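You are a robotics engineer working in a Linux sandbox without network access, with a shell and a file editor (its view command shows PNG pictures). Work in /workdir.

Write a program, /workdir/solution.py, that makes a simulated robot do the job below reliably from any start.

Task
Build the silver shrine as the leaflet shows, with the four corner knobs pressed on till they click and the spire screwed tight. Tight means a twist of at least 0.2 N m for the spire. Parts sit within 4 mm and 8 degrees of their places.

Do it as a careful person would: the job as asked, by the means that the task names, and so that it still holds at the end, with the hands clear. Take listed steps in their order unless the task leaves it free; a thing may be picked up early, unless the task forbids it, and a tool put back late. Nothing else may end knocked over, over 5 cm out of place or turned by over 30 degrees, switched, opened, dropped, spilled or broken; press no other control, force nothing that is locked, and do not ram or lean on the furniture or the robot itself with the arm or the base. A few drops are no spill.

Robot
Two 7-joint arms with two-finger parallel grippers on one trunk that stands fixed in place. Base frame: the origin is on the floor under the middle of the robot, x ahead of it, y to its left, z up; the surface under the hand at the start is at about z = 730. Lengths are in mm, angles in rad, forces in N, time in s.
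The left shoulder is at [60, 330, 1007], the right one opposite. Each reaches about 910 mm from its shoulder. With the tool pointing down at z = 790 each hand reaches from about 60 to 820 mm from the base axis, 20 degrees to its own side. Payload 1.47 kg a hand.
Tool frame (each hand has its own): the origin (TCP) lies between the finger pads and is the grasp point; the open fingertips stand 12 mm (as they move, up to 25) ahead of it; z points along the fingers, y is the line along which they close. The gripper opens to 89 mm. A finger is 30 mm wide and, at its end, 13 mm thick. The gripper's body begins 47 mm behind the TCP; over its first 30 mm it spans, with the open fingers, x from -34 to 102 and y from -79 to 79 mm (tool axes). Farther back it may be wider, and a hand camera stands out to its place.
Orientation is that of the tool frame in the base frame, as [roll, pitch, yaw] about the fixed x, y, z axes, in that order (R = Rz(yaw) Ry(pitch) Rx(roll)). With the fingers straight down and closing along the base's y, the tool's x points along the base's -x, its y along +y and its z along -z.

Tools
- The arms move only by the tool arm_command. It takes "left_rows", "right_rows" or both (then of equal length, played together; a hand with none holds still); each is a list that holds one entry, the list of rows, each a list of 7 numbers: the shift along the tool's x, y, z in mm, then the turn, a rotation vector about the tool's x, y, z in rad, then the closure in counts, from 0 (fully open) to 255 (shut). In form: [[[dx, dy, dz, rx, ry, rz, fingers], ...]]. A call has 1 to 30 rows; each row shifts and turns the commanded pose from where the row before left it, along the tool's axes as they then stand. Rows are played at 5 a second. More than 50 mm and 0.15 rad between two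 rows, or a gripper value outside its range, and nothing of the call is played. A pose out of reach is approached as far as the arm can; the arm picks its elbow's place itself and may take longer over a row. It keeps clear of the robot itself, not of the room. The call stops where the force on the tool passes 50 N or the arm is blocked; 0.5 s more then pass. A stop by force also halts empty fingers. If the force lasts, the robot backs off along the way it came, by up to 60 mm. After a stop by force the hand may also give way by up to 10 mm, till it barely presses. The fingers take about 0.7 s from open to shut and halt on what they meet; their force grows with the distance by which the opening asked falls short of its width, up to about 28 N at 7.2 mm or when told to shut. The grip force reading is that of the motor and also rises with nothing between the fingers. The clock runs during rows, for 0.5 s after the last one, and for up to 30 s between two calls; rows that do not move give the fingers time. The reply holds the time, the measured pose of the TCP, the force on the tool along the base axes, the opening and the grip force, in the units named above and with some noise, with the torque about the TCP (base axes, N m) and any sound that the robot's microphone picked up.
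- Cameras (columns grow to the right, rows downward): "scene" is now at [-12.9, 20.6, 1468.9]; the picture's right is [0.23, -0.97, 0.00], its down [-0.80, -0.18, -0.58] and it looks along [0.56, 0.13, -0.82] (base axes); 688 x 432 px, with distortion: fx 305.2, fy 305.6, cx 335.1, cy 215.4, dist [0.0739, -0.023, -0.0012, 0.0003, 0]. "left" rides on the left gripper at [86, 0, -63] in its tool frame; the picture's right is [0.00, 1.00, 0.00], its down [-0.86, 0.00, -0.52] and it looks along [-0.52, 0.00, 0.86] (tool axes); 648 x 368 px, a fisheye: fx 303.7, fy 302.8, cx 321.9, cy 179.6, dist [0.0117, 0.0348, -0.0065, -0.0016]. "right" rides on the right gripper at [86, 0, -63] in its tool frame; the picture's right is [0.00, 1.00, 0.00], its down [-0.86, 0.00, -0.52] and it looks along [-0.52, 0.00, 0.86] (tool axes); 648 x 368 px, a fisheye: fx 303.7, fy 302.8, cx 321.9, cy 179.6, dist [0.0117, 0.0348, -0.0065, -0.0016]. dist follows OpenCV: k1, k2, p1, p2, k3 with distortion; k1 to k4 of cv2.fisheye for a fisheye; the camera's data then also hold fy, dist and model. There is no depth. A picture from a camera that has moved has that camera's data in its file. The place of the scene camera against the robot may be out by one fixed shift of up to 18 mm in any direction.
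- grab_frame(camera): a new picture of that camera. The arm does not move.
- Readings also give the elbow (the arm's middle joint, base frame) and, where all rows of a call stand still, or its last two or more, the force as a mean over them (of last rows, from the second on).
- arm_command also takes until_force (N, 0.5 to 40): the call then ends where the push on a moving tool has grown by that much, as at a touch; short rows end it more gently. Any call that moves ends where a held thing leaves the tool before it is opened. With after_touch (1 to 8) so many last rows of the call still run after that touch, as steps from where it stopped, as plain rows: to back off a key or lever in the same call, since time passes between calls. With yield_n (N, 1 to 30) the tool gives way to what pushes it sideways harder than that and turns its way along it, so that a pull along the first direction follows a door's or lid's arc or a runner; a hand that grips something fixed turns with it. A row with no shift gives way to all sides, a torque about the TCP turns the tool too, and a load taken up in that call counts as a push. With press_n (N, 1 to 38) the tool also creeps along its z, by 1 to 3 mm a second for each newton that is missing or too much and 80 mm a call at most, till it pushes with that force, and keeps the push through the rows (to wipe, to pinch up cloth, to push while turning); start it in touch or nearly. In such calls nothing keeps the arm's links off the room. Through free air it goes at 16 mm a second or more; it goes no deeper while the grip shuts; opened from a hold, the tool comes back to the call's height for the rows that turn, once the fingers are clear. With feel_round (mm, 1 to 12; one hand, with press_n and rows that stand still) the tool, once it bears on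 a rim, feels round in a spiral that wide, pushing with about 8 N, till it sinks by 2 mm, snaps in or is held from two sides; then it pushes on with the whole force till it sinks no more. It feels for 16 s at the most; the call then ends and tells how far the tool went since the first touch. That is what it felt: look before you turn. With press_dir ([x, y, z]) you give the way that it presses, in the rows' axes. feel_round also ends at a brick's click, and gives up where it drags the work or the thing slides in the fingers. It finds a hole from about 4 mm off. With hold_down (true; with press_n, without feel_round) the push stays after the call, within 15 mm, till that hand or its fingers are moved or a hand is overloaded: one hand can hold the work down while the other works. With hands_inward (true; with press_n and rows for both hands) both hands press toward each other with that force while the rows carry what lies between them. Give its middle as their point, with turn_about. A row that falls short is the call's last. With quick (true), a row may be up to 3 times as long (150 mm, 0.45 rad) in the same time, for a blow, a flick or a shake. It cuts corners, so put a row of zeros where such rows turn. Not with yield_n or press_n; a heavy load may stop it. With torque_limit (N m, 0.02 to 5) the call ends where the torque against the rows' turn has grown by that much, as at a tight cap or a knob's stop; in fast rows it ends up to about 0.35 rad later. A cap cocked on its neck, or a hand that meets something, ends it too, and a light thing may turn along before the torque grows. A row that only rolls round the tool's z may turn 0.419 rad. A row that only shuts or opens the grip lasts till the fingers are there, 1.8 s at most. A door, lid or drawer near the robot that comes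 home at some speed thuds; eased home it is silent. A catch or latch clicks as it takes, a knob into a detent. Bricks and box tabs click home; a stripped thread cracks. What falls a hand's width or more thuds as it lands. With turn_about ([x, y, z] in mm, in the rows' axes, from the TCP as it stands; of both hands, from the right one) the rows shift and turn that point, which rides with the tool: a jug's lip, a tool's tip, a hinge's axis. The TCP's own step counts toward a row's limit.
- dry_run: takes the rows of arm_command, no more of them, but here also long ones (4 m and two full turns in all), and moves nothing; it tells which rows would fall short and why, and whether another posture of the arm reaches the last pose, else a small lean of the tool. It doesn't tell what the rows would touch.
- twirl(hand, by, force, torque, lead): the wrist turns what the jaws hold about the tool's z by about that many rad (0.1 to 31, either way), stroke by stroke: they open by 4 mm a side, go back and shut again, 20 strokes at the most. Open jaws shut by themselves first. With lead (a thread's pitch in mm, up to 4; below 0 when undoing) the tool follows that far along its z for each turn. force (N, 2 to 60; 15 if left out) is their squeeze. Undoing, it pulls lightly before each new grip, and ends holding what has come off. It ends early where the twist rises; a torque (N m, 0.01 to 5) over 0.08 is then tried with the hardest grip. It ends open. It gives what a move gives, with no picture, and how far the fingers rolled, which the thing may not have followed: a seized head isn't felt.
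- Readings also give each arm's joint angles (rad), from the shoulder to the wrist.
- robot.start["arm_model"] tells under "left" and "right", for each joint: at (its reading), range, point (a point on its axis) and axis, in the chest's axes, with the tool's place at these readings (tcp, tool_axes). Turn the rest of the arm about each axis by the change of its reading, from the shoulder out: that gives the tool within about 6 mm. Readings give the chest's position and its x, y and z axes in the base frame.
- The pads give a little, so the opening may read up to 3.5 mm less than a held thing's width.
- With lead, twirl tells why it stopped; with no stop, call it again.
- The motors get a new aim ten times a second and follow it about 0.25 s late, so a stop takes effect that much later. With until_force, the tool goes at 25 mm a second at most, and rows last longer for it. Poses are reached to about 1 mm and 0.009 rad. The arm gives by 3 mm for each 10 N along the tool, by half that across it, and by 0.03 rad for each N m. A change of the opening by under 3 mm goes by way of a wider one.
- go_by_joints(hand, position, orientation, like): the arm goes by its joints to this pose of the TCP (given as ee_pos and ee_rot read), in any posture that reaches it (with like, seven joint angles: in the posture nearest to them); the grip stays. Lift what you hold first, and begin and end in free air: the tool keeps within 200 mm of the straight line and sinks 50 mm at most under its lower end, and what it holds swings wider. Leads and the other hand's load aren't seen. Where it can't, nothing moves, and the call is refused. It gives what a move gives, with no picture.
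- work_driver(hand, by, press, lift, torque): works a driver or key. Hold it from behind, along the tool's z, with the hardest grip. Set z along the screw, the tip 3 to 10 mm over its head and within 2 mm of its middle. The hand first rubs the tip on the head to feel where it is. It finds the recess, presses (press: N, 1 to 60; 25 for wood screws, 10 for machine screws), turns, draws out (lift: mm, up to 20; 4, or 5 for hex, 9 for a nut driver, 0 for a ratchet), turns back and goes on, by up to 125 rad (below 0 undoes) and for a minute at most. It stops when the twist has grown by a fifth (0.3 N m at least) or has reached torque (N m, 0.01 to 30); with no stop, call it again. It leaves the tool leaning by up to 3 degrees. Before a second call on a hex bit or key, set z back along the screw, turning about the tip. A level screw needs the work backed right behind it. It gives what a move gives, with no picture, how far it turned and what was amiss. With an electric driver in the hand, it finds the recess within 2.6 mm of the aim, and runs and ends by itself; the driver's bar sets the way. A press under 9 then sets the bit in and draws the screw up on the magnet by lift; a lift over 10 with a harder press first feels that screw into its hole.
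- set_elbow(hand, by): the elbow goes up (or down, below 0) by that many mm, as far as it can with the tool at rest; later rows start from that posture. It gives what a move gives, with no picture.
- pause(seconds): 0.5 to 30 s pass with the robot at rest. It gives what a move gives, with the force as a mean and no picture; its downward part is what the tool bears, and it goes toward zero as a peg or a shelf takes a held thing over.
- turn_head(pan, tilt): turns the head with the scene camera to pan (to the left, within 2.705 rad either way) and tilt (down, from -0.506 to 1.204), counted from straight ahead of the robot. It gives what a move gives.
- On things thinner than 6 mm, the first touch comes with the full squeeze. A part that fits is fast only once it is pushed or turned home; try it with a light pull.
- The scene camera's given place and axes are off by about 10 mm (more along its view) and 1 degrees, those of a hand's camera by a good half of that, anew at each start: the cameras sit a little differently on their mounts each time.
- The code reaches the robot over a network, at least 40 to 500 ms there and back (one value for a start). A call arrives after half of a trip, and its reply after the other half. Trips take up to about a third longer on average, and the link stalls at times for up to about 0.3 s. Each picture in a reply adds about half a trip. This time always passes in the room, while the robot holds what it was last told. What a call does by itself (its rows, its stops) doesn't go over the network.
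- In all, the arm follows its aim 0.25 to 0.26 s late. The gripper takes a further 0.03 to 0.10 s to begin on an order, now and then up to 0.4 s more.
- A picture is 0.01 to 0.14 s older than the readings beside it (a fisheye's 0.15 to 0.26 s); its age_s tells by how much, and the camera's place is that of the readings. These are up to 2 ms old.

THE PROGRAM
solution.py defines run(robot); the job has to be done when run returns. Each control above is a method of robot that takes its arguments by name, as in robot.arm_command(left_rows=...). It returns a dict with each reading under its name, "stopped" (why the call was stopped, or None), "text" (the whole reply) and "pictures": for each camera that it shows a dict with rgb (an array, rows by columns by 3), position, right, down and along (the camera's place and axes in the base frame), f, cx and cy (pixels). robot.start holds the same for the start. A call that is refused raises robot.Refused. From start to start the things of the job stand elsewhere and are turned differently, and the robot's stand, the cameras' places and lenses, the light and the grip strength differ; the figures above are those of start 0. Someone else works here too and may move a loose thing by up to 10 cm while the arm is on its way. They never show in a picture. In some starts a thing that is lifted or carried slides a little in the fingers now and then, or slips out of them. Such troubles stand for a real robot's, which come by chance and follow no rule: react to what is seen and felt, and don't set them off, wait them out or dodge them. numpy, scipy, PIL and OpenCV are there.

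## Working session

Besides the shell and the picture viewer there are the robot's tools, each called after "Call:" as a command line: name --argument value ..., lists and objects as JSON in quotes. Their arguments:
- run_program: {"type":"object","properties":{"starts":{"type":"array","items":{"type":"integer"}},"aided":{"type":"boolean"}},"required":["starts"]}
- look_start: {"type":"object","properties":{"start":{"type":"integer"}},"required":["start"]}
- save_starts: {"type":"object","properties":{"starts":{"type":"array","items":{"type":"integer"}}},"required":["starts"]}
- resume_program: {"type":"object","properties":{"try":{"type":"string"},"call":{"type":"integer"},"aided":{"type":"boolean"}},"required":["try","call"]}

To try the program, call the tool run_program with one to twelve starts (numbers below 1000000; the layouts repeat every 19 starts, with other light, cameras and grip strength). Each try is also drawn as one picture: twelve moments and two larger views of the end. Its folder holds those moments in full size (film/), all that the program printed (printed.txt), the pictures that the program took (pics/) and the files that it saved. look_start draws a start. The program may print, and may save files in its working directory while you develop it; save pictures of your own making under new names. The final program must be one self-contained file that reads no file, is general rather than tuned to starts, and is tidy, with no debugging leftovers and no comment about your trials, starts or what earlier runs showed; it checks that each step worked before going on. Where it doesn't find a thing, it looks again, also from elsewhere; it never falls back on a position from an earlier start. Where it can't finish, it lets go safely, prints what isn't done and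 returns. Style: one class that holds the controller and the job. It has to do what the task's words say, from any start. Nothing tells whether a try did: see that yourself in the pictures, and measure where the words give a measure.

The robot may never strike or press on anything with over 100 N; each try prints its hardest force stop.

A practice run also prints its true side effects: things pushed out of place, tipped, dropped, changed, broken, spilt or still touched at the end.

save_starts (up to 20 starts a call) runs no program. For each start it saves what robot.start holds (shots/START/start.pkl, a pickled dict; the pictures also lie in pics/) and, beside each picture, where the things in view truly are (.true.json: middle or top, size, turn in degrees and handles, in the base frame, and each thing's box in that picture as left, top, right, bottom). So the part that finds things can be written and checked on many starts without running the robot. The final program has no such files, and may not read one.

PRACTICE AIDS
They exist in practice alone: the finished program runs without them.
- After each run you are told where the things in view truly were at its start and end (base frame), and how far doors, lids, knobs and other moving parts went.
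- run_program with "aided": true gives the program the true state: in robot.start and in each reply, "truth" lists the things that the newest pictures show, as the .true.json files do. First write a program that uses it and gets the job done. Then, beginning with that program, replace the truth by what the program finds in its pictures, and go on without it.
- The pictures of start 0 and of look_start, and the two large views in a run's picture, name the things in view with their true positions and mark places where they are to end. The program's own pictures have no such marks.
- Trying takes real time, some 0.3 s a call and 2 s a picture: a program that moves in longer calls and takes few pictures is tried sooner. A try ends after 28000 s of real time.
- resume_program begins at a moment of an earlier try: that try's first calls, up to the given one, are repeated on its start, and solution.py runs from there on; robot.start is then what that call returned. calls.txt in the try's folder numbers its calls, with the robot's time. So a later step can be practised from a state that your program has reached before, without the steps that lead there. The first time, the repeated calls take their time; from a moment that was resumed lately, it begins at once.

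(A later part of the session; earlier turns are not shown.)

```bash
cd /workdir; cat src/d_find.py
```

```text
    # --------------------------------------------------------------- finding

    def photograph(self, hand, shown=None):
        """A new picture, in which the fingers and what they hold count as not seen, but for the part shown."""
        self.command("pause", seconds=0.5)
        self.command("grab_frame", camera=hand)
        view = read_picture(self.state["pictures"][hand], hand)
        view.tools = {h: self.tcp(h) for h in SIDE}
        view.hands = [apply(self.tcp(h), piece) for h in SIDE for piece in finger_pieces(min(self.width(h), OPEN))]
        view.hands += [apply(self.tcp(h) @ part.hold, piece) for h, part in self.held.items()
                       if part and part is not shown for piece in part.kind.pieces]
        return self.masked(view, view.hands, 4) if self.calibrated else view

    def viewpoint(self, hand, point, heading, distance, pitch):
        """A tool pose, clear and in reach, whose camera sees the point from about that side and distance."""
        body, relief = self.body(hand), self.relief()
        wide, mark = widened(relief, 20) + 25, np.r_[point[:2], max(point[2], heights(relief, point))]
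        options = itertools.product((0, 0.3, -0.3, 0.6, -0.6, 1.0, -1.0), (0, 0.35, -0.3, 0.65), (0, 40, 80, 140, 200))
        for turn, lean, more in sorted(options, key=lambda o: abs(o[0]) + abs(o[1]) * (1 + 4 * pitch) + o[2] / 150):
            frame = downward(point, heading + turn, pitch + lean) @ pose(-CAMERA - (distance + more) * GAZE)
            if (above(wide, apply(frame, body)) and in_sight(relief, mark[None], apply(frame, CAMERA))[0]
                    and self.strain(hand, frame, relief) < np.inf):
                return frame
        return None

    def look_at(self, hand, point, turns, distance, pitch=0.0):
        """Pictures of a point from several sides, which are counted from the side away from the shoulder."""
        self.park(OTHER[hand])
        if self.held[hand] is None and self.opening[hand] < 70:
            self.jaws(hand, 70)
        views = []
        for turn in turns:
            frame = self.viewpoint(hand, point, self.outward(hand, point) + turn, distance, pitch)
            if frame is not None and self.follow(hand, frame):
                views.append(self.photograph(hand))
        if self.held[hand] is None:
            self.recent += views
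        return views

    def survey(self, turn=0.0):
        """Pictures of the whole table from high above."""
        views = []
        for hand, spots in (("left", ((400, 380, -0.3), (600, 280, 0.3), (480, 120, 0))),
                            ("right", ((480, -50, 0), (600, -230, -0.3), (400, -330, 0.3)))):
            self.park(OTHER[hand])
            if self.held[hand] is None and self.opening[hand] < OPEN:
                self.jaws(hand, OPEN)
            for x, y, heading in spots:
                if self.follow(hand, downward((x, y, MAT_Z), heading + turn, 0.5) @ pose(-CAMERA - 430 * GAZE)):
                    views.append(self.photograph(hand))
        return views

    def on_tray(self, point, margin):
        return (abs(apply(inv(self.tray.pose), point)[:2]) < TRAY_HALF + margin).all()

    def locate_plate(self, name, views, z, *without):
        """The best fit of the platform or the canopy with its top at height z, or None."""
        shape, relief = KINDS[name], self.relief(*without) if self.calibrated else None
        others = [t.pose for t in self.things if t.name in ("platform", "canopy") and t.state == "loose"
                  and not any(t is w for w in without)]
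        fits = []
        for guess in self.scan(name, views, z, lambda p: self.on_tray(p, 20)
                               and all(norm(p[:2] - other[:2, 3]) > 100 for other in others)):
            best = self.best_views(views, apply(guess, shape.middle), 6)
            fits += [self.refine(shape, guess @ pose((0, y, 0)), best, (10, 10, 0.5, 0.003, 0.003, 0.08),
                                 (14, 8, 5, 3, 2, 1.5), relief) for y in (-12, 12) if best]
        fit = max(fits, key=lambda f: f.score, default=None)
        return fit if fit and fit.score > 0.15 else None

    def explore(self):
        """Finds the tray and the platform, calibrates the cameras on them and finds all else."""
        for turn in (0, 0.5, -0.5):
            views = self.survey(turn)
            fits = [self.fit_with_mounts(KINDS["tray"], guess, views, (16, 10, 6, 4, 2.5, 1.5))
                    for guess in self.scan("tray", views, MAT_Z)[:2]]
            tray = max(fits, key=lambda f: f.score, default=None)
            if tray is None or tray.score < 0.25:
                continue
            self.things, self.mounts = [], tray.mounts
            self.add("trunk", np.eye(4), "fixed")
            self.tray = self.add("tray", tray.pose, "fixed")
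            for name, places in RACKS.items():
                for place in places:
                    self.add(name, tray.pose @ place, "racked", self.tray)
            self.add("leaflet", self.locate_leaflet(views), "fixed")
            platform = self.locate_plate("platform", views, MAT_Z + PLATFORM_HEIGHT)
            if platform is None:
                continue
            self.platform = self.add("platform", platform.pose, "loose")
            close = self.calibrate()
            if close:
                views = [self.masked(view, view.hands, 4) for view in views + close]
                tray = self.refine(KINDS["tray"], tray.pose, views[:-len(close)], LEVEL, relief=self.relief(self.tray))
                self.update(self.tray, levelled(tray.pose, MAT_Z))
                for name, count in LOOSE.items():
                    for _ in range(count):
                        self.add(name, None, "lost")
                self.find_lost(views)
                return
        raise RuntimeError("the tray or the platform was not found")

    def locate_leaflet(self, views):
        """The leaflet stands behind the tray."""
        fits = [self.refine(KINDS["leaflet"], self.tray.pose @ pose((x, 220, TABLE_Z - MAT_Z)), views,
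                            (30, 15, 0.01, 0.001, 0.001, 0.06), (20, 12, 8, 5, 3, 2)) for x in (-80, -20, 40, 100)]
        return max(fits, key=lambda f: f.score).pose

    def calibrate(self):
        """Finds how both cameras sit, from pictures of the platform; returns these, or None."""
        middle, views = self.platform.pose[:3, 3], []
        for hand in ("right", "left"):
            self.park(OTHER[hand])
            for turn, pitch, height, ahead, aside in CALIBRATION_POSES:
                frame = downward(middle + height * UP, self.outward(hand, middle) + SIDE[hand] * turn, pitch)
                frame = shifted(frame, (frame[:3, 0] * (ahead - 90 * pitch) + frame[:3, 1] * aside) * (1, 1, 0))
                if self.posture(hand, frame) is not None and self.follow(hand, frame):
                    views.append(self.photograph(hand))
        fit = self.fit_with_mounts(KINDS["platform"], self.platform.pose, views, (14, 9, 6, 4, 2.5, 1.5, 1.2, 1.2), 1)
        if np.nanmin(fit.scores) < 0.08 or fit.score < 0.2:
            return None
        self.mounts, self.offsets, self.calibrated = fit.mounts, fit.offsets, True
        self.update(self.platform, fit.pose)
        return views

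    def move_shrine(self, where, share=1.0):
        """Moves the model of the shrine that share of the way to where its deck was seen."""
        deck = self.deck()
        change = inv(deck.pose) @ levelled(where, deck.pose[2, 3])
        moved = deck.pose @ pose(share * change[:3, 3], share * bearing(change[:, 0]))
        self.update(self.platform, moved @ inv(deck.pose) @ self.platform.pose)

    def track_shrine(self, views):
        """Finds the shrine in these pictures; returns how far it has moved, or None if they do not show it."""
        deck = self.deck()
        relief, old = self.relief(deck), deck.pose
        fit, wider = (self.refine(deck.kind, old, views, (5, 5, 0.4, 0.002, 0.002, 0.04), spreads, relief)
                      for spreads in ((2.5, 1.5, 1.2), (9, 6, 4, 2.5, 1.5, 1.2)))
        anywhere = self.locate_plate(deck.name, views, old[2, 3] + deck.kind.pieces[0][:, 2].max(),
                                     self.platform, *[t for t in self.things if t.state == "mounted"])
        if anywhere and anywhere.pose[:3, 0] @ old[:3, 0] > 0:
            anywhere = self.refine(deck.kind, anywhere.pose, views, LEVEL, (2.5, 1.5, 1.2), relief)
            wider = max(wider, anywhere, key=lambda f: f.score)
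        if wider.score > 1.25 * fit.score:
            fit = wider
        if fit.score < 0.15:
            return None
        self.move_shrine(fit.pose, 0.6 if near(fit.pose, old, 1.5, 0.01) else 1)
        return norm((fit.pose - old)[:2, 3])

    def measure_shrine(self, hand, count=1):
        """Measures where the shrine stands from straight above, with more pictures if it has moved."""
        deck, views = self.deck(), []
        for turn in (0, 1.6, -1.6):
            views += self.look_at(hand, deck.pose[:3, 3], [turn], 270, OVERHEAD)
            moved = self.track_shrine(views) if len(views) >= count else None
            if moved is not None and (moved < 1.5 or len(views) > 2):
                return
        for turn in (0, 0.5, -0.5):
            self.track_shrine(self.survey(turn))
            views = self.look_at(hand, deck.pose[:3, 3], (-1.6, 0, 1.6), 270, OVERHEAD)
            if views and self.track_shrine(views) is not None:
                return
        raise RuntimeError(f"the {deck.name} was not found again")

    def settle(self, shape, guess, views, relief, spreads=(6, 4, 2.5, 1.5, 1.2)):
        """Fits a loose part freely; if it may stand upright or lie flat on what is under it, it is taken to."""
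        fit = self.refine(shape, guess, views, (4, 4, 4, 0.15, 0.15, 0.15), spreads, relief)
        if shape.reversible and tilt(fit.pose) > QUARTER:
            fit.pose = fit.pose @ pose(2 * shape.middle, (np.pi, 0, 0))
        top = fit.pose[:3, 2] if shape.stands else fit.pose[:3, 1] * np.sign(fit.pose[2, 1])
        if top[2] > 0.97 and (shape.stands or shape.turns == 2):
            middle, turn = apply(fit.pose, shape.middle), unit(np.cross(top, UP)) * np.arccos(min(top[2], 1))
            flat = pose(middle, rot(turn) @ fit.pose[:3, :3]) @ pose(-shape.middle)
            sunk = np.median(heights(relief, middle + ring(0, 0, 2))) - apply(flat, shape.points)[:, 2].min()
            level = self.refine(shape, shifted(flat, sunk * UP), views, LEVEL, (4, 2.5, 1.5, 1.2), relief)
            if level.score > 0.85 * fit.score or near(level.pose, fit.pose, 3.5, 0.1):
                return level
        return fit

    def homes(self, name):
        """The poses in the racks and on the shrine where a part of this kind can sit and none is known to."""
        poses = [self.tray.pose @ place for place in RACKS.get(name, [])]
        poses += [self.deck().pose @ place for part, base, places in STEPS for place in places
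                  if part == name and base == self.deck().name]
        return [p for p in poses if not any(near(p, t.pose, 8, 4) for t in self.named(name, "racked", "mounted"))]

    def identify(self, name, point, views, relief, tries, reach=0):
        """The best fit of a kind of part to a lump seen near a point, however it may lie."""
        shape = KINDS[name]
        views = self.best_views(views, np.r_[point[:2], max(point[2], heights(relief, point)) + 5], 5, relief)
        if len(views) < 2:
            return Record(score=0)
        reach = max(reach, 8 + 0.1 * shape.size.max() + 0.4 * (shape.size.max() - np.median(shape.size)))
        fits = [self.settle(shape, guess, views, relief)
                for guess in self.recognise(shape, point, reach, views[:3], relief)[:tries]]
        fits += [self.refine(shape, home, views, (1, 1, 1, 0.02, 0.02, 0.02), (2.5, 1.5, 1.2), relief)
                 for home in self.homes(name) if norm((home[:3, 3] - point)[:2]) < reach]
        fit = max(fits, key=lambda f: f.score)
        if not shape.turns:
            fit.pose = pose(fit.pose[:3, 3], bearing(fit.pose[:, 2])) @ pose(turn=(0, tilt(fit.pose), 0))
        return fit

    def find_lost(self, views):
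        """Finds in these pictures what it can of the parts whose place is not known."""
        for canopy in self.named("canopy", "lost"):
            fit = self.locate_plate("canopy", views, MAT_Z + 12)
            if fit:
                canopy.pose, canopy.state = fit.pose, "loose"
        for material in ("red", "silver", "gold"):
            lost = [t for t in self.things if t.state == "lost" and t.kind.material == material]
            if not lost:
                continue
            names, relief, offers = sorted({t.name for t in lost}), self.relief(), []
            smallest = min((t.kind for t in lost), key=lambda shape: shape.size.prod())
            known = [apply(t.pose, piece) for t in self.things if t.state not in ("held", "lost")
                     for piece in t.kind.skins.get(material, [])]
            for point in self.spots(smallest, views, material, known)[:len(lost) + 4]:
                offers += [(name, self.identify(name, point, views, relief, 3)) for name in names]
                if len(lost) == 1 and offers[-1][1].score > 0.25:
                    break
            for name, fit in sorted(offers, key=lambda offer: -offer[1].score):
                parts = self.named(name, "lost")
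                if parts and fit.score > 0.15 and self.vacant(apply(fit.pose, KINDS[name].middle)):
                    parts[0].pose, parts[0].state = fit.pose, "seen"

    def vacant(self, point):
        """Whether no known part has its middle at this point."""
        return all(norm(self.centre(t) - point) > 14 for t in self.things if t.state not in ("held", "lost"))

    def examine(self, part, point):
        """Looks at a point from close by and from three sides, to see whether and just how a part lies there."""
        views = self.look_at(self.nearest(point), point, (-1.9, 0, 1.9), 150 + part.kind.size.max() / 2)
        fit = self.identify(part.name, point, views, self.relief(part), 6, 35 * (part.state == "lost"))
        part.state = "lost"
        if fit.score > 0.17 and self.vacant(apply(fit.pose, part.kind.middle)):
            part.pose, part.state = fit.pose, "loose"
        else:
            self.blanks.append(point)

    def retrace(self, part, *also):
        """Looks for a part that has got away: where it was, where the last pictures have changed, and also there."""
        before, self.recent, part.state = self.recent[:1] + self.recent[1:][-3:], [], "lost"
        for earlier in before:
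            self.park(OTHER[earlier.hand])
            self.jaws(earlier.hand, 70)
            if self.follow(earlier.hand, earlier.tools[earlier.hand]):
                self.recent.append(self.photograph(earlier.hand))
                self.recent[-1].masks["changed"] = changes(self.recent[-1], earlier)
        points = [self.centre(part)]
        if self.recent:
            spots = self.spots(part.kind, self.recent, "changed", [apply(part.pose, p) for p in part.kind.pieces])
            stayed = self.refine(part.kind, part.pose, self.recent, LEVEL, (2.5, 1.5), self.relief()).score > 0.2
            points = points + spots[:3] if stayed else spots[:3] + points
        for point in points + list(also):
            if part.state == "lost":
                self.examine(part, point)

    def fit_hold(self, hand, views):
        """Finds in these pictures how a part sits between the fingers; False if they do not show it there."""
        part, fits = self.held[hand], []
        before = {id(view): inv(self.eye(view)) @ view.tools[hand] for view in views}
        for x, z in itertools.product((0, -8, 8), (0, 8, 16, 24)) if len(views) > 1 else [(0, 0)]:
            guess = shifted(part.hold, (x, 0, z))
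            fits.append(self.fit(part.kind, views, lambda change, view: before[id(view)] @ twist(change) @ guess,
                                 (4, 0.2, 4, 0.005, 0.1, 0.05), (9, 6, 4, 2.5, 1.5, 1.2)))
            fits[-1].hold = twist(fits[-1].x) @ guess
        fit = max(fits, key=lambda f: f.score)
        if fit.score > 0.14 and not near(fit.hold, part.hold, 1, 0.012):
            part.hold, part.width = fit.hold, self.width(hand)
        return fit.score > 0.14

    def regard(self, hand):
        """Turns a held part before the other hand's camera, to see how it sits; False if it is not seen."""
        part, other, side = self.held[hand], OTHER[hand], SIDE[hand]
        spot = np.array([540, side * 120, 1130])
        self.park(hand)
        self.jaws(other, OPEN)
        self.travel(other, downward(spot - 40 * UP, side, 1.5) @ pose(-CAMERA - 280 * GAZE))
        views = []
        for turn in (-1.3, 0, 1.3):
            self.travel(hand, downward(spot, side + turn))
            views.append(self.photograph(other, part))
        self.park(hand)
        views.append(self.photograph(hand, part))
        self.park(other)
        return self.fit_hold(hand, views)

    def seek(self, part, turn):
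        """Looks for a lost part around where it was last, then all over the table."""
        views = []
        if part.pose is not None:
            point = np.r_[self.centre(part)[:2], MAT_Z + 20]
            views = self.look_at(self.nearest(point), point, turn + np.array([-2.2, -0.7, 0.7, 2.2]), 280)
            self.find_lost(views)
        if part.state == "lost":
            self.find_lost(views + self.survey(turn))
```

```bash
cd /workdir; cat src/e_plan.py
```

```text
    # -------------------------------------------------------------- planning

    def crowding(self, reliefs, tool, narrow, wide):
        """A cost for how near the hand comes to things on its way to a pose; infinite if it touches."""
        points = apply(tool, hand_points(narrow, min(wide, OPEN)))
        if approach(tool)[2] < 0.995:
            points = np.vstack([points, points[::2] + 20 * approach(tool)])
        allowance = 0.15 * (points[:, 2] - points[:, 2].min())
        cells, least = cell_of(points), np.inf
        for relief, (margin, cost) in zip(reliefs[::-1], MARGINS[::-1]):
            if (points[:, 2] - np.minimum(margin, allowance) < relief[cells] + 0.5).any():
                break
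            least = cost
        return least

    def strain(self, hand, tool, relief):
        """A cost for how near to its limits the arm is at a tool pose; infinite if it cannot be there."""
        key = (hand, *np.rint(tool[:3, 3] / 8), *np.rint(30 * tool[:3, 1:3].ravel()))
        if key not in self.postures:
            self.postures[key] = self.posture(hand, tool)
        angles = self.postures[key]
        if angles is None or not above(relief, self.arm_points(hand, angles)):
            return np.inf
        snags = sum(hand == other and near(tool, where, 45, 0.3) for other, where in self.snags)
        return (0.1 * abs(angles[6]) + 3 * max(0, abs(angles[6]) - 2.5) + 4 * max(0, 0.85 - angles[3])
                + 2 * max(0, 0.5 - abs(angles[5])) + 3 * snags)

    def rater(self, shape, ends, parts):
        """A function that rates a grip, by its number, on a part at one of these poses.

        The parts stand at the first of the poses. The function returns each
        hand's cost by heading, and the spare opening to use by heading.
        """
        @functools.lru_cache(None)
        def reliefs(index):
            relief = self.relief(*parts[index:index + 1])
            return [widened(relief, margin) for margin, _ in MARGINS]

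        @functools.lru_cache(None)
        def rate(end, number):
            hold, maps = shape.grips[number], reliefs(min(end, len(parts)))
            tools = ends[end] @ hold.tools
            costs, spares = np.full((2, len(tools)), np.inf), np.zeros(len(tools))
            corners = np.vstack(finger_pieces(hold.width))
            for i, tool in enumerate(tools):
                if slant(tool) == np.inf or not above(maps[-1], apply(tool, corners)):
                    continue
                cost, spares[i] = min((self.crowding(maps, tool, hold.width, hold.width + spare) + extra, spare)
                                      for spare, extra in ((18, 0), (8, 0.6)))
                if cost < np.inf:
                    costs[:, i] = [cost + slant(tool) + self.strain(hand, tool, maps[0])
                                   + self.strain(hand, shifted(tool, 50 * approach(tool)), maps[0]) for hand in SIDE]
            return costs, spares

        return rate

    def plan_carry(self, parts, base, places, uses):
        """Chooses which part one hand carries to which place next, and how; None if none can."""
        shape = parts[0].kind
        ends = [part.pose for part in parts] + [base.pose @ place for place in places]
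        rate, plans, costs = self.rater(shape, ends, parts), {}, np.full((len(parts), len(places)), 1e3)
        for i, j in np.ndindex(costs.shape):
            bounds = [hold.cost + slant(ends[i] @ hold.tools).min() + slant(ends[len(parts) + j] @ hold.tools).min()
                      if hold.use in uses else np.inf for hold in shape.grips]
            for number in np.argsort(bounds):
                if bounds[number] > costs[i, j] - 0.4:
                    break
                hold, (taking, spares) = shape.grips[number], rate(i, number)
                if bounds[number] - slant(ends[i] @ hold.tools).min() + taking.min() > costs[i, j] - 0.2:
                    continue
                putting, rooms = rate(len(parts) + j, number)
                turn = hold.headings[:, None] - hold.headings
                total = hold.cost + taking[:, :, None] + putting[:, None] + mismatch(shape, turn)
                h, a, b = np.unravel_index(total.argmin(), total.shape)
                if total[h, a, b] < costs[i, j]:
                    costs[i, j], hand = total[h, a, b], list(SIDE)[h]
                    plans[i, j] = Record(part=parts[i], base=base, place=places[j], cost=costs[i, j], meeting=None,
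                                         target=places[j] @ pose(turn=turn[b, a]),
                                         take=Record(hand=hand, grip=hold, tool=hold.tools[a], spare=spares[a]),
                                         put=Record(hand=hand, grip=hold, tool=hold.tools[a], spare=rooms[b]))
        return plans.get(min(zip(*linear_sum_assignment(costs)), key=lambda pair: costs[pair]))

    def stations(self, shape):
        """Roomy points on the mat, beside the tray and on the canopy, where a part could be put down."""
        relief = self.relief()
        room = 4 * cv2.distanceTransform(np.uint8(abs(relief - self.tray.pose[2, 3]) < 1)[::4, ::4], cv2.DIST_L2, 5)
        points = [apply(self.tray.pose, (470, -30, TABLE_Z - MAT_Z))]
        points += [apply(canopy.pose, (x, 0, 12)) for canopy in self.named("canopy", "mounted") for x in (-62, 62)]
        for _ in range(4):
            i, j = np.unravel_index(room.argmax(), room.shape)
            points.append(np.r_[MAP_CORNER + (4 * i, 4 * j), self.tray.pose[2, 3]])
            cv2.circle(room, (int(j), int(i)), 25, 0, -1)
        return [p for p in points if abs(heights(relief, p + ring(0, 0, shape.size.max() / 2 + 4)) - p[2]).max() < 1.5]

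    def meeting(self, take, put):
        """A pose in the air where both hands can grip a part at once in these ways; None if there is none."""
        gap = inv(take.tool) @ put.tool
        points = hand_points(put.grip.width, put.grip.width + put.spare)[::2]
        if any(in_hand(apply(pose((0, 0, a)) @ gap @ pose((0, 0, -b)), points), take.grip.width, 3)
               for a, b in ((0, 0), (0, 25), (25, 0), (0, 50), (50, 0))):
            return None
        across = unit(take.tool[:3, 2] - put.tool[:3, 2])
        aligned = pose(turn=Rotation.align_vectors([(0, -SIDE[take.hand], 0)], [across])[0].as_matrix())
        relief = widened(self.relief(), 20) + 25
        for z, y in itertools.product((900, 970, 1040, 1110), (0, 100, -100)):
            offers = []
            for roll in around(12):
                where = pose((430, y, z), (0, roll, 0)) @ aligned
                tools = [(move.hand, where @ move.tool @ pose((0, 0, -back))) for move in (take, put) for back in (0, 80)]
                if all(slant(tool) < np.inf and above(relief, apply(tool, points)) for _, tool in tools):
                    offers.append((sum(self.strain(hand, tool, relief) + slant(tool) for hand, tool in tools), where))
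            cost, where = min(offers, key=lambda offer: offer[0], default=(np.inf, None))
            if cost < np.inf:
                return where
        return None

    def plan_handover(self, part, base, places):
        """Chooses how one hand takes a part and gives it to the other, which mounts it; None if they cannot."""
        shape = part.kind
        rate = self.rater(shape, [part.pose] + [base.pose @ place for place in places], [part])
        takes, puts = [], []
        for (number, hold), (h, hand) in itertools.product(enumerate(shape.grips), enumerate(SIDE)):
            costs, spares = rate(0, number)
            takes += [Record(hand=hand, grip=hold, tool=hold.tools[a], spare=spares[a], cost=hold.cost + costs[h, a])
                      for a in np.argsort(costs[h])[:2] if costs[h, a] < np.inf]
            for j in range(len(places)) if hold.use == "mount" and abs(hold.lean) < 0.5 else ():
                costs, spares = rate(1 + j, number)
                b = costs[h].argmin()
                puts += [Record(hand=hand, grip=hold, tool=tool, spare=spares[b], cost=hold.cost + costs[h, b],
                                place=places[j], turn=hold.headings[b] - heading)
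                         for tool, heading in zip(hold.tools, hold.headings)
                         if costs[h, b] + mismatch(shape, hold.headings[b] - heading) < np.inf]
        pairs = [(take, put) for take in takes for put in puts if take.hand != put.hand
                 and take.tool[:3, 2] @ put.tool[:3, 2] < 0.3]
        for take, put in sorted(pairs, key=lambda pair: pair[0].cost + pair[1].cost)[:1500]:
            where = self.meeting(take, put)
            if where is not None:
                return Record(part=part, base=base, place=put.place, cost=take.cost + put.cost, meeting=where,
                              target=put.place @ pose(turn=put.turn), take=take, put=put)
        return None

    def plan_regrip(self, part, upright):
        """Chooses how a part is put down where it can be gripped better, upright or as it lies; None if it cannot."""
        shape, poses = part.kind, []
        for point in self.stations(shape):
            if upright:
                poses.append(pose(point))
            elif point[2] < MAT_Z + 5 and norm((point - self.centre(part))[:2]) > 30:
                for turn in (2.4, -2.4):
                    lying = pose(turn=turn - bearing(part.pose[:, 2])) @ pose(turn=part.pose[:3, :3]) @ pose(-shape.middle)
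                    poses.append(shifted(lying, point - apply(lying, shape.points)[:, 2].min() * UP))
        if not poses:
            return None
        return self.plan_carry([part], self.tray, [inv(self.tray.pose) @ where for where in poses],
                               ("mount", "stand") if upright else ("mount", "stand", "pass"))

    def slides(self, part):
        """Shifts, the best first, that take a part along what it lies on to where it has more room."""
        relief, points = self.relief(part), apply(part.pose, part.kind.points)
        floor, passable = points[:, 2].min(), cv2.erode(relief, np.ones((5, 5)))
        room = np.minimum(cv2.distanceTransform(np.uint8(relief < floor + 5), cv2.DIST_L2, 5), 35)
        room = room + 0.3 * np.minimum(cv2.distanceTransform(np.uint8(relief < floor + 70), cv2.DIST_L2, 5), 90)
        offers = []
        for direction in ring(0, 0, 1, corners=24):
            way = [np.zeros(3)]
            while len(way) < 26 and above(passable, points + way[-1] + 5 * direction + 2 * UP) and (
                    heights(relief, self.centre(part) + way[-1] + 5 * direction + ring(0, 0, 14)) > floor - 5).all():
                way.append(way[-1] + 5 * direction)
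            rooms = heights(room, np.array(way)[:, None] + points)
            gains = rooms.min(1) + rooms.mean(1) - 0.5 * np.arange(len(way))
            offers.append((gains.max() - gains[0], way[gains.argmax()]))
        return [shift for gain, shift in sorted(offers, key=lambda offer: -offer[0]) if gain > 3]

    def plan_drag(self, part):
        """Chooses how shut fingertips slide a part that cannot be gripped; None if they cannot."""
        relief, body, middle = widened(self.relief(part), 2), hand_points(0, 0), self.centre(part)
        surface, tips = self.relief(), body[body[:, 2] > fingertip(0) - 10]
        spots = middle + np.vstack([np.zeros(3), *[ring(0, 0, radius, corners=8) for radius in (4, 8, 16)]])
        touches = []
        for heading, lean in itertools.product(around(12), LEANS[:9]):
            frame = touching((0, 0, 0), heading, lean)
            for spot in resting(surface, spots, apply(frame, tips)):
                tool = shifted(frame, spot)
                if spot[2] < middle[2] + 25 and above(relief + 1.5, apply(tool, tips)):
                    touches.append((norm((spot - middle)[:2]) / 3 + slant(tool), tool))
        touches.sort(key=lambda touch: touch[0])
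        for shift, (_, tool) in itertools.product(self.slides(part)[:6], touches[:400]):
            way = [shifted(tool, share * shift) for share in np.linspace(0, 1, 8)]
            if all(above(relief, apply(frame, body)) for frame in way):
                costs = {hand: sum(self.strain(hand, frame, relief) for frame in (shifted(tool, 50 * UP), tool, way[-1]))
                         for hand in SIDE}
                if min(costs.values()) < 9:
                    return Record(part=part, hand=min(costs, key=costs.get), tool=tool, shift=shift)
        return None

    def plan_over(self, hands, tools, opening, part):
        """The easiest of these hands and tool poses, all pointing down, that keeps clear of all but a part."""
        relief = widened(self.relief(part), 2)
        offers = [(self.strain(hand, tool, relief) + self.strain(hand, shifted(tool, 60 * UP), relief), hand, tool)
                  for hand in hands for tool in tools if above(relief, apply(tool, hand_points(opening, opening)))]
        cost, hand, tool = min(offers, key=lambda offer: offer[0], default=(np.inf, None, None))
        if cost == np.inf:
            raise RuntimeError(f"the {part.name} is out of reach")
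        return hand, tool

    def plan_brace(self, canopy, turner):
        """Chooses how a hand bears down on the canopy, clear of the other one as that turns about the point turner."""
        relief, offers = widened(self.relief(), 4), []
        for x, y, heading, lean, opening in itertools.product((-64, 64), (0, -18, 18), around(24),
                                                              (-0.95, -0.8, -1.1, 1.1, 1.3), (40, 10)):
            tool = touching(apply(canopy.pose, (x, y, 12)), heading, lean, opening)
            close = shifted(tool, 3 * UP)
            far = close @ pose((0, 0, -110))
            points = np.vstack([apply(frame, hand_points(opening, opening)) for frame in (close, far)])
            swept = np.select([points[:, 2] > turner[2] + 35, points[:, 2] > turner[2] - 35], [122, 62], 0)
            if above(relief, points) and (norm((points - turner)[:, :2], axis=1) >= swept).all():
                offers += [Record(hand=hand, tool=tool, far=far, opening=opening,
                                  cost=self.strain(hand, tool, relief) + self.strain(hand, far, relief) + abs(y) / 40
                                  + 10 / opening + abs(abs(lean) - 0.95) + SIDE[hand] * tool[1, 2]) for hand in SIDE]
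        plan = min(offers, key=lambda offer: offer.cost, default=None)
        if plan is None or plan.cost == np.inf:
            raise RuntimeError("the canopy cannot be held")
        return plan

    def plan(self, parts, base, places):
        """The next move of one of the parts: to its place if it can go there, else to where it can be regripped."""
        plan = self.plan_carry(parts, base, places, ("mount",))
        for part in parts:
            plan = (plan or part.kind.stands and self.plan_regrip(part, True) or self.plan_handover(part, base, places)
                    or tilt(part.pose) > 0.5 and self.plan_regrip(part, False))
        return plan or None
```

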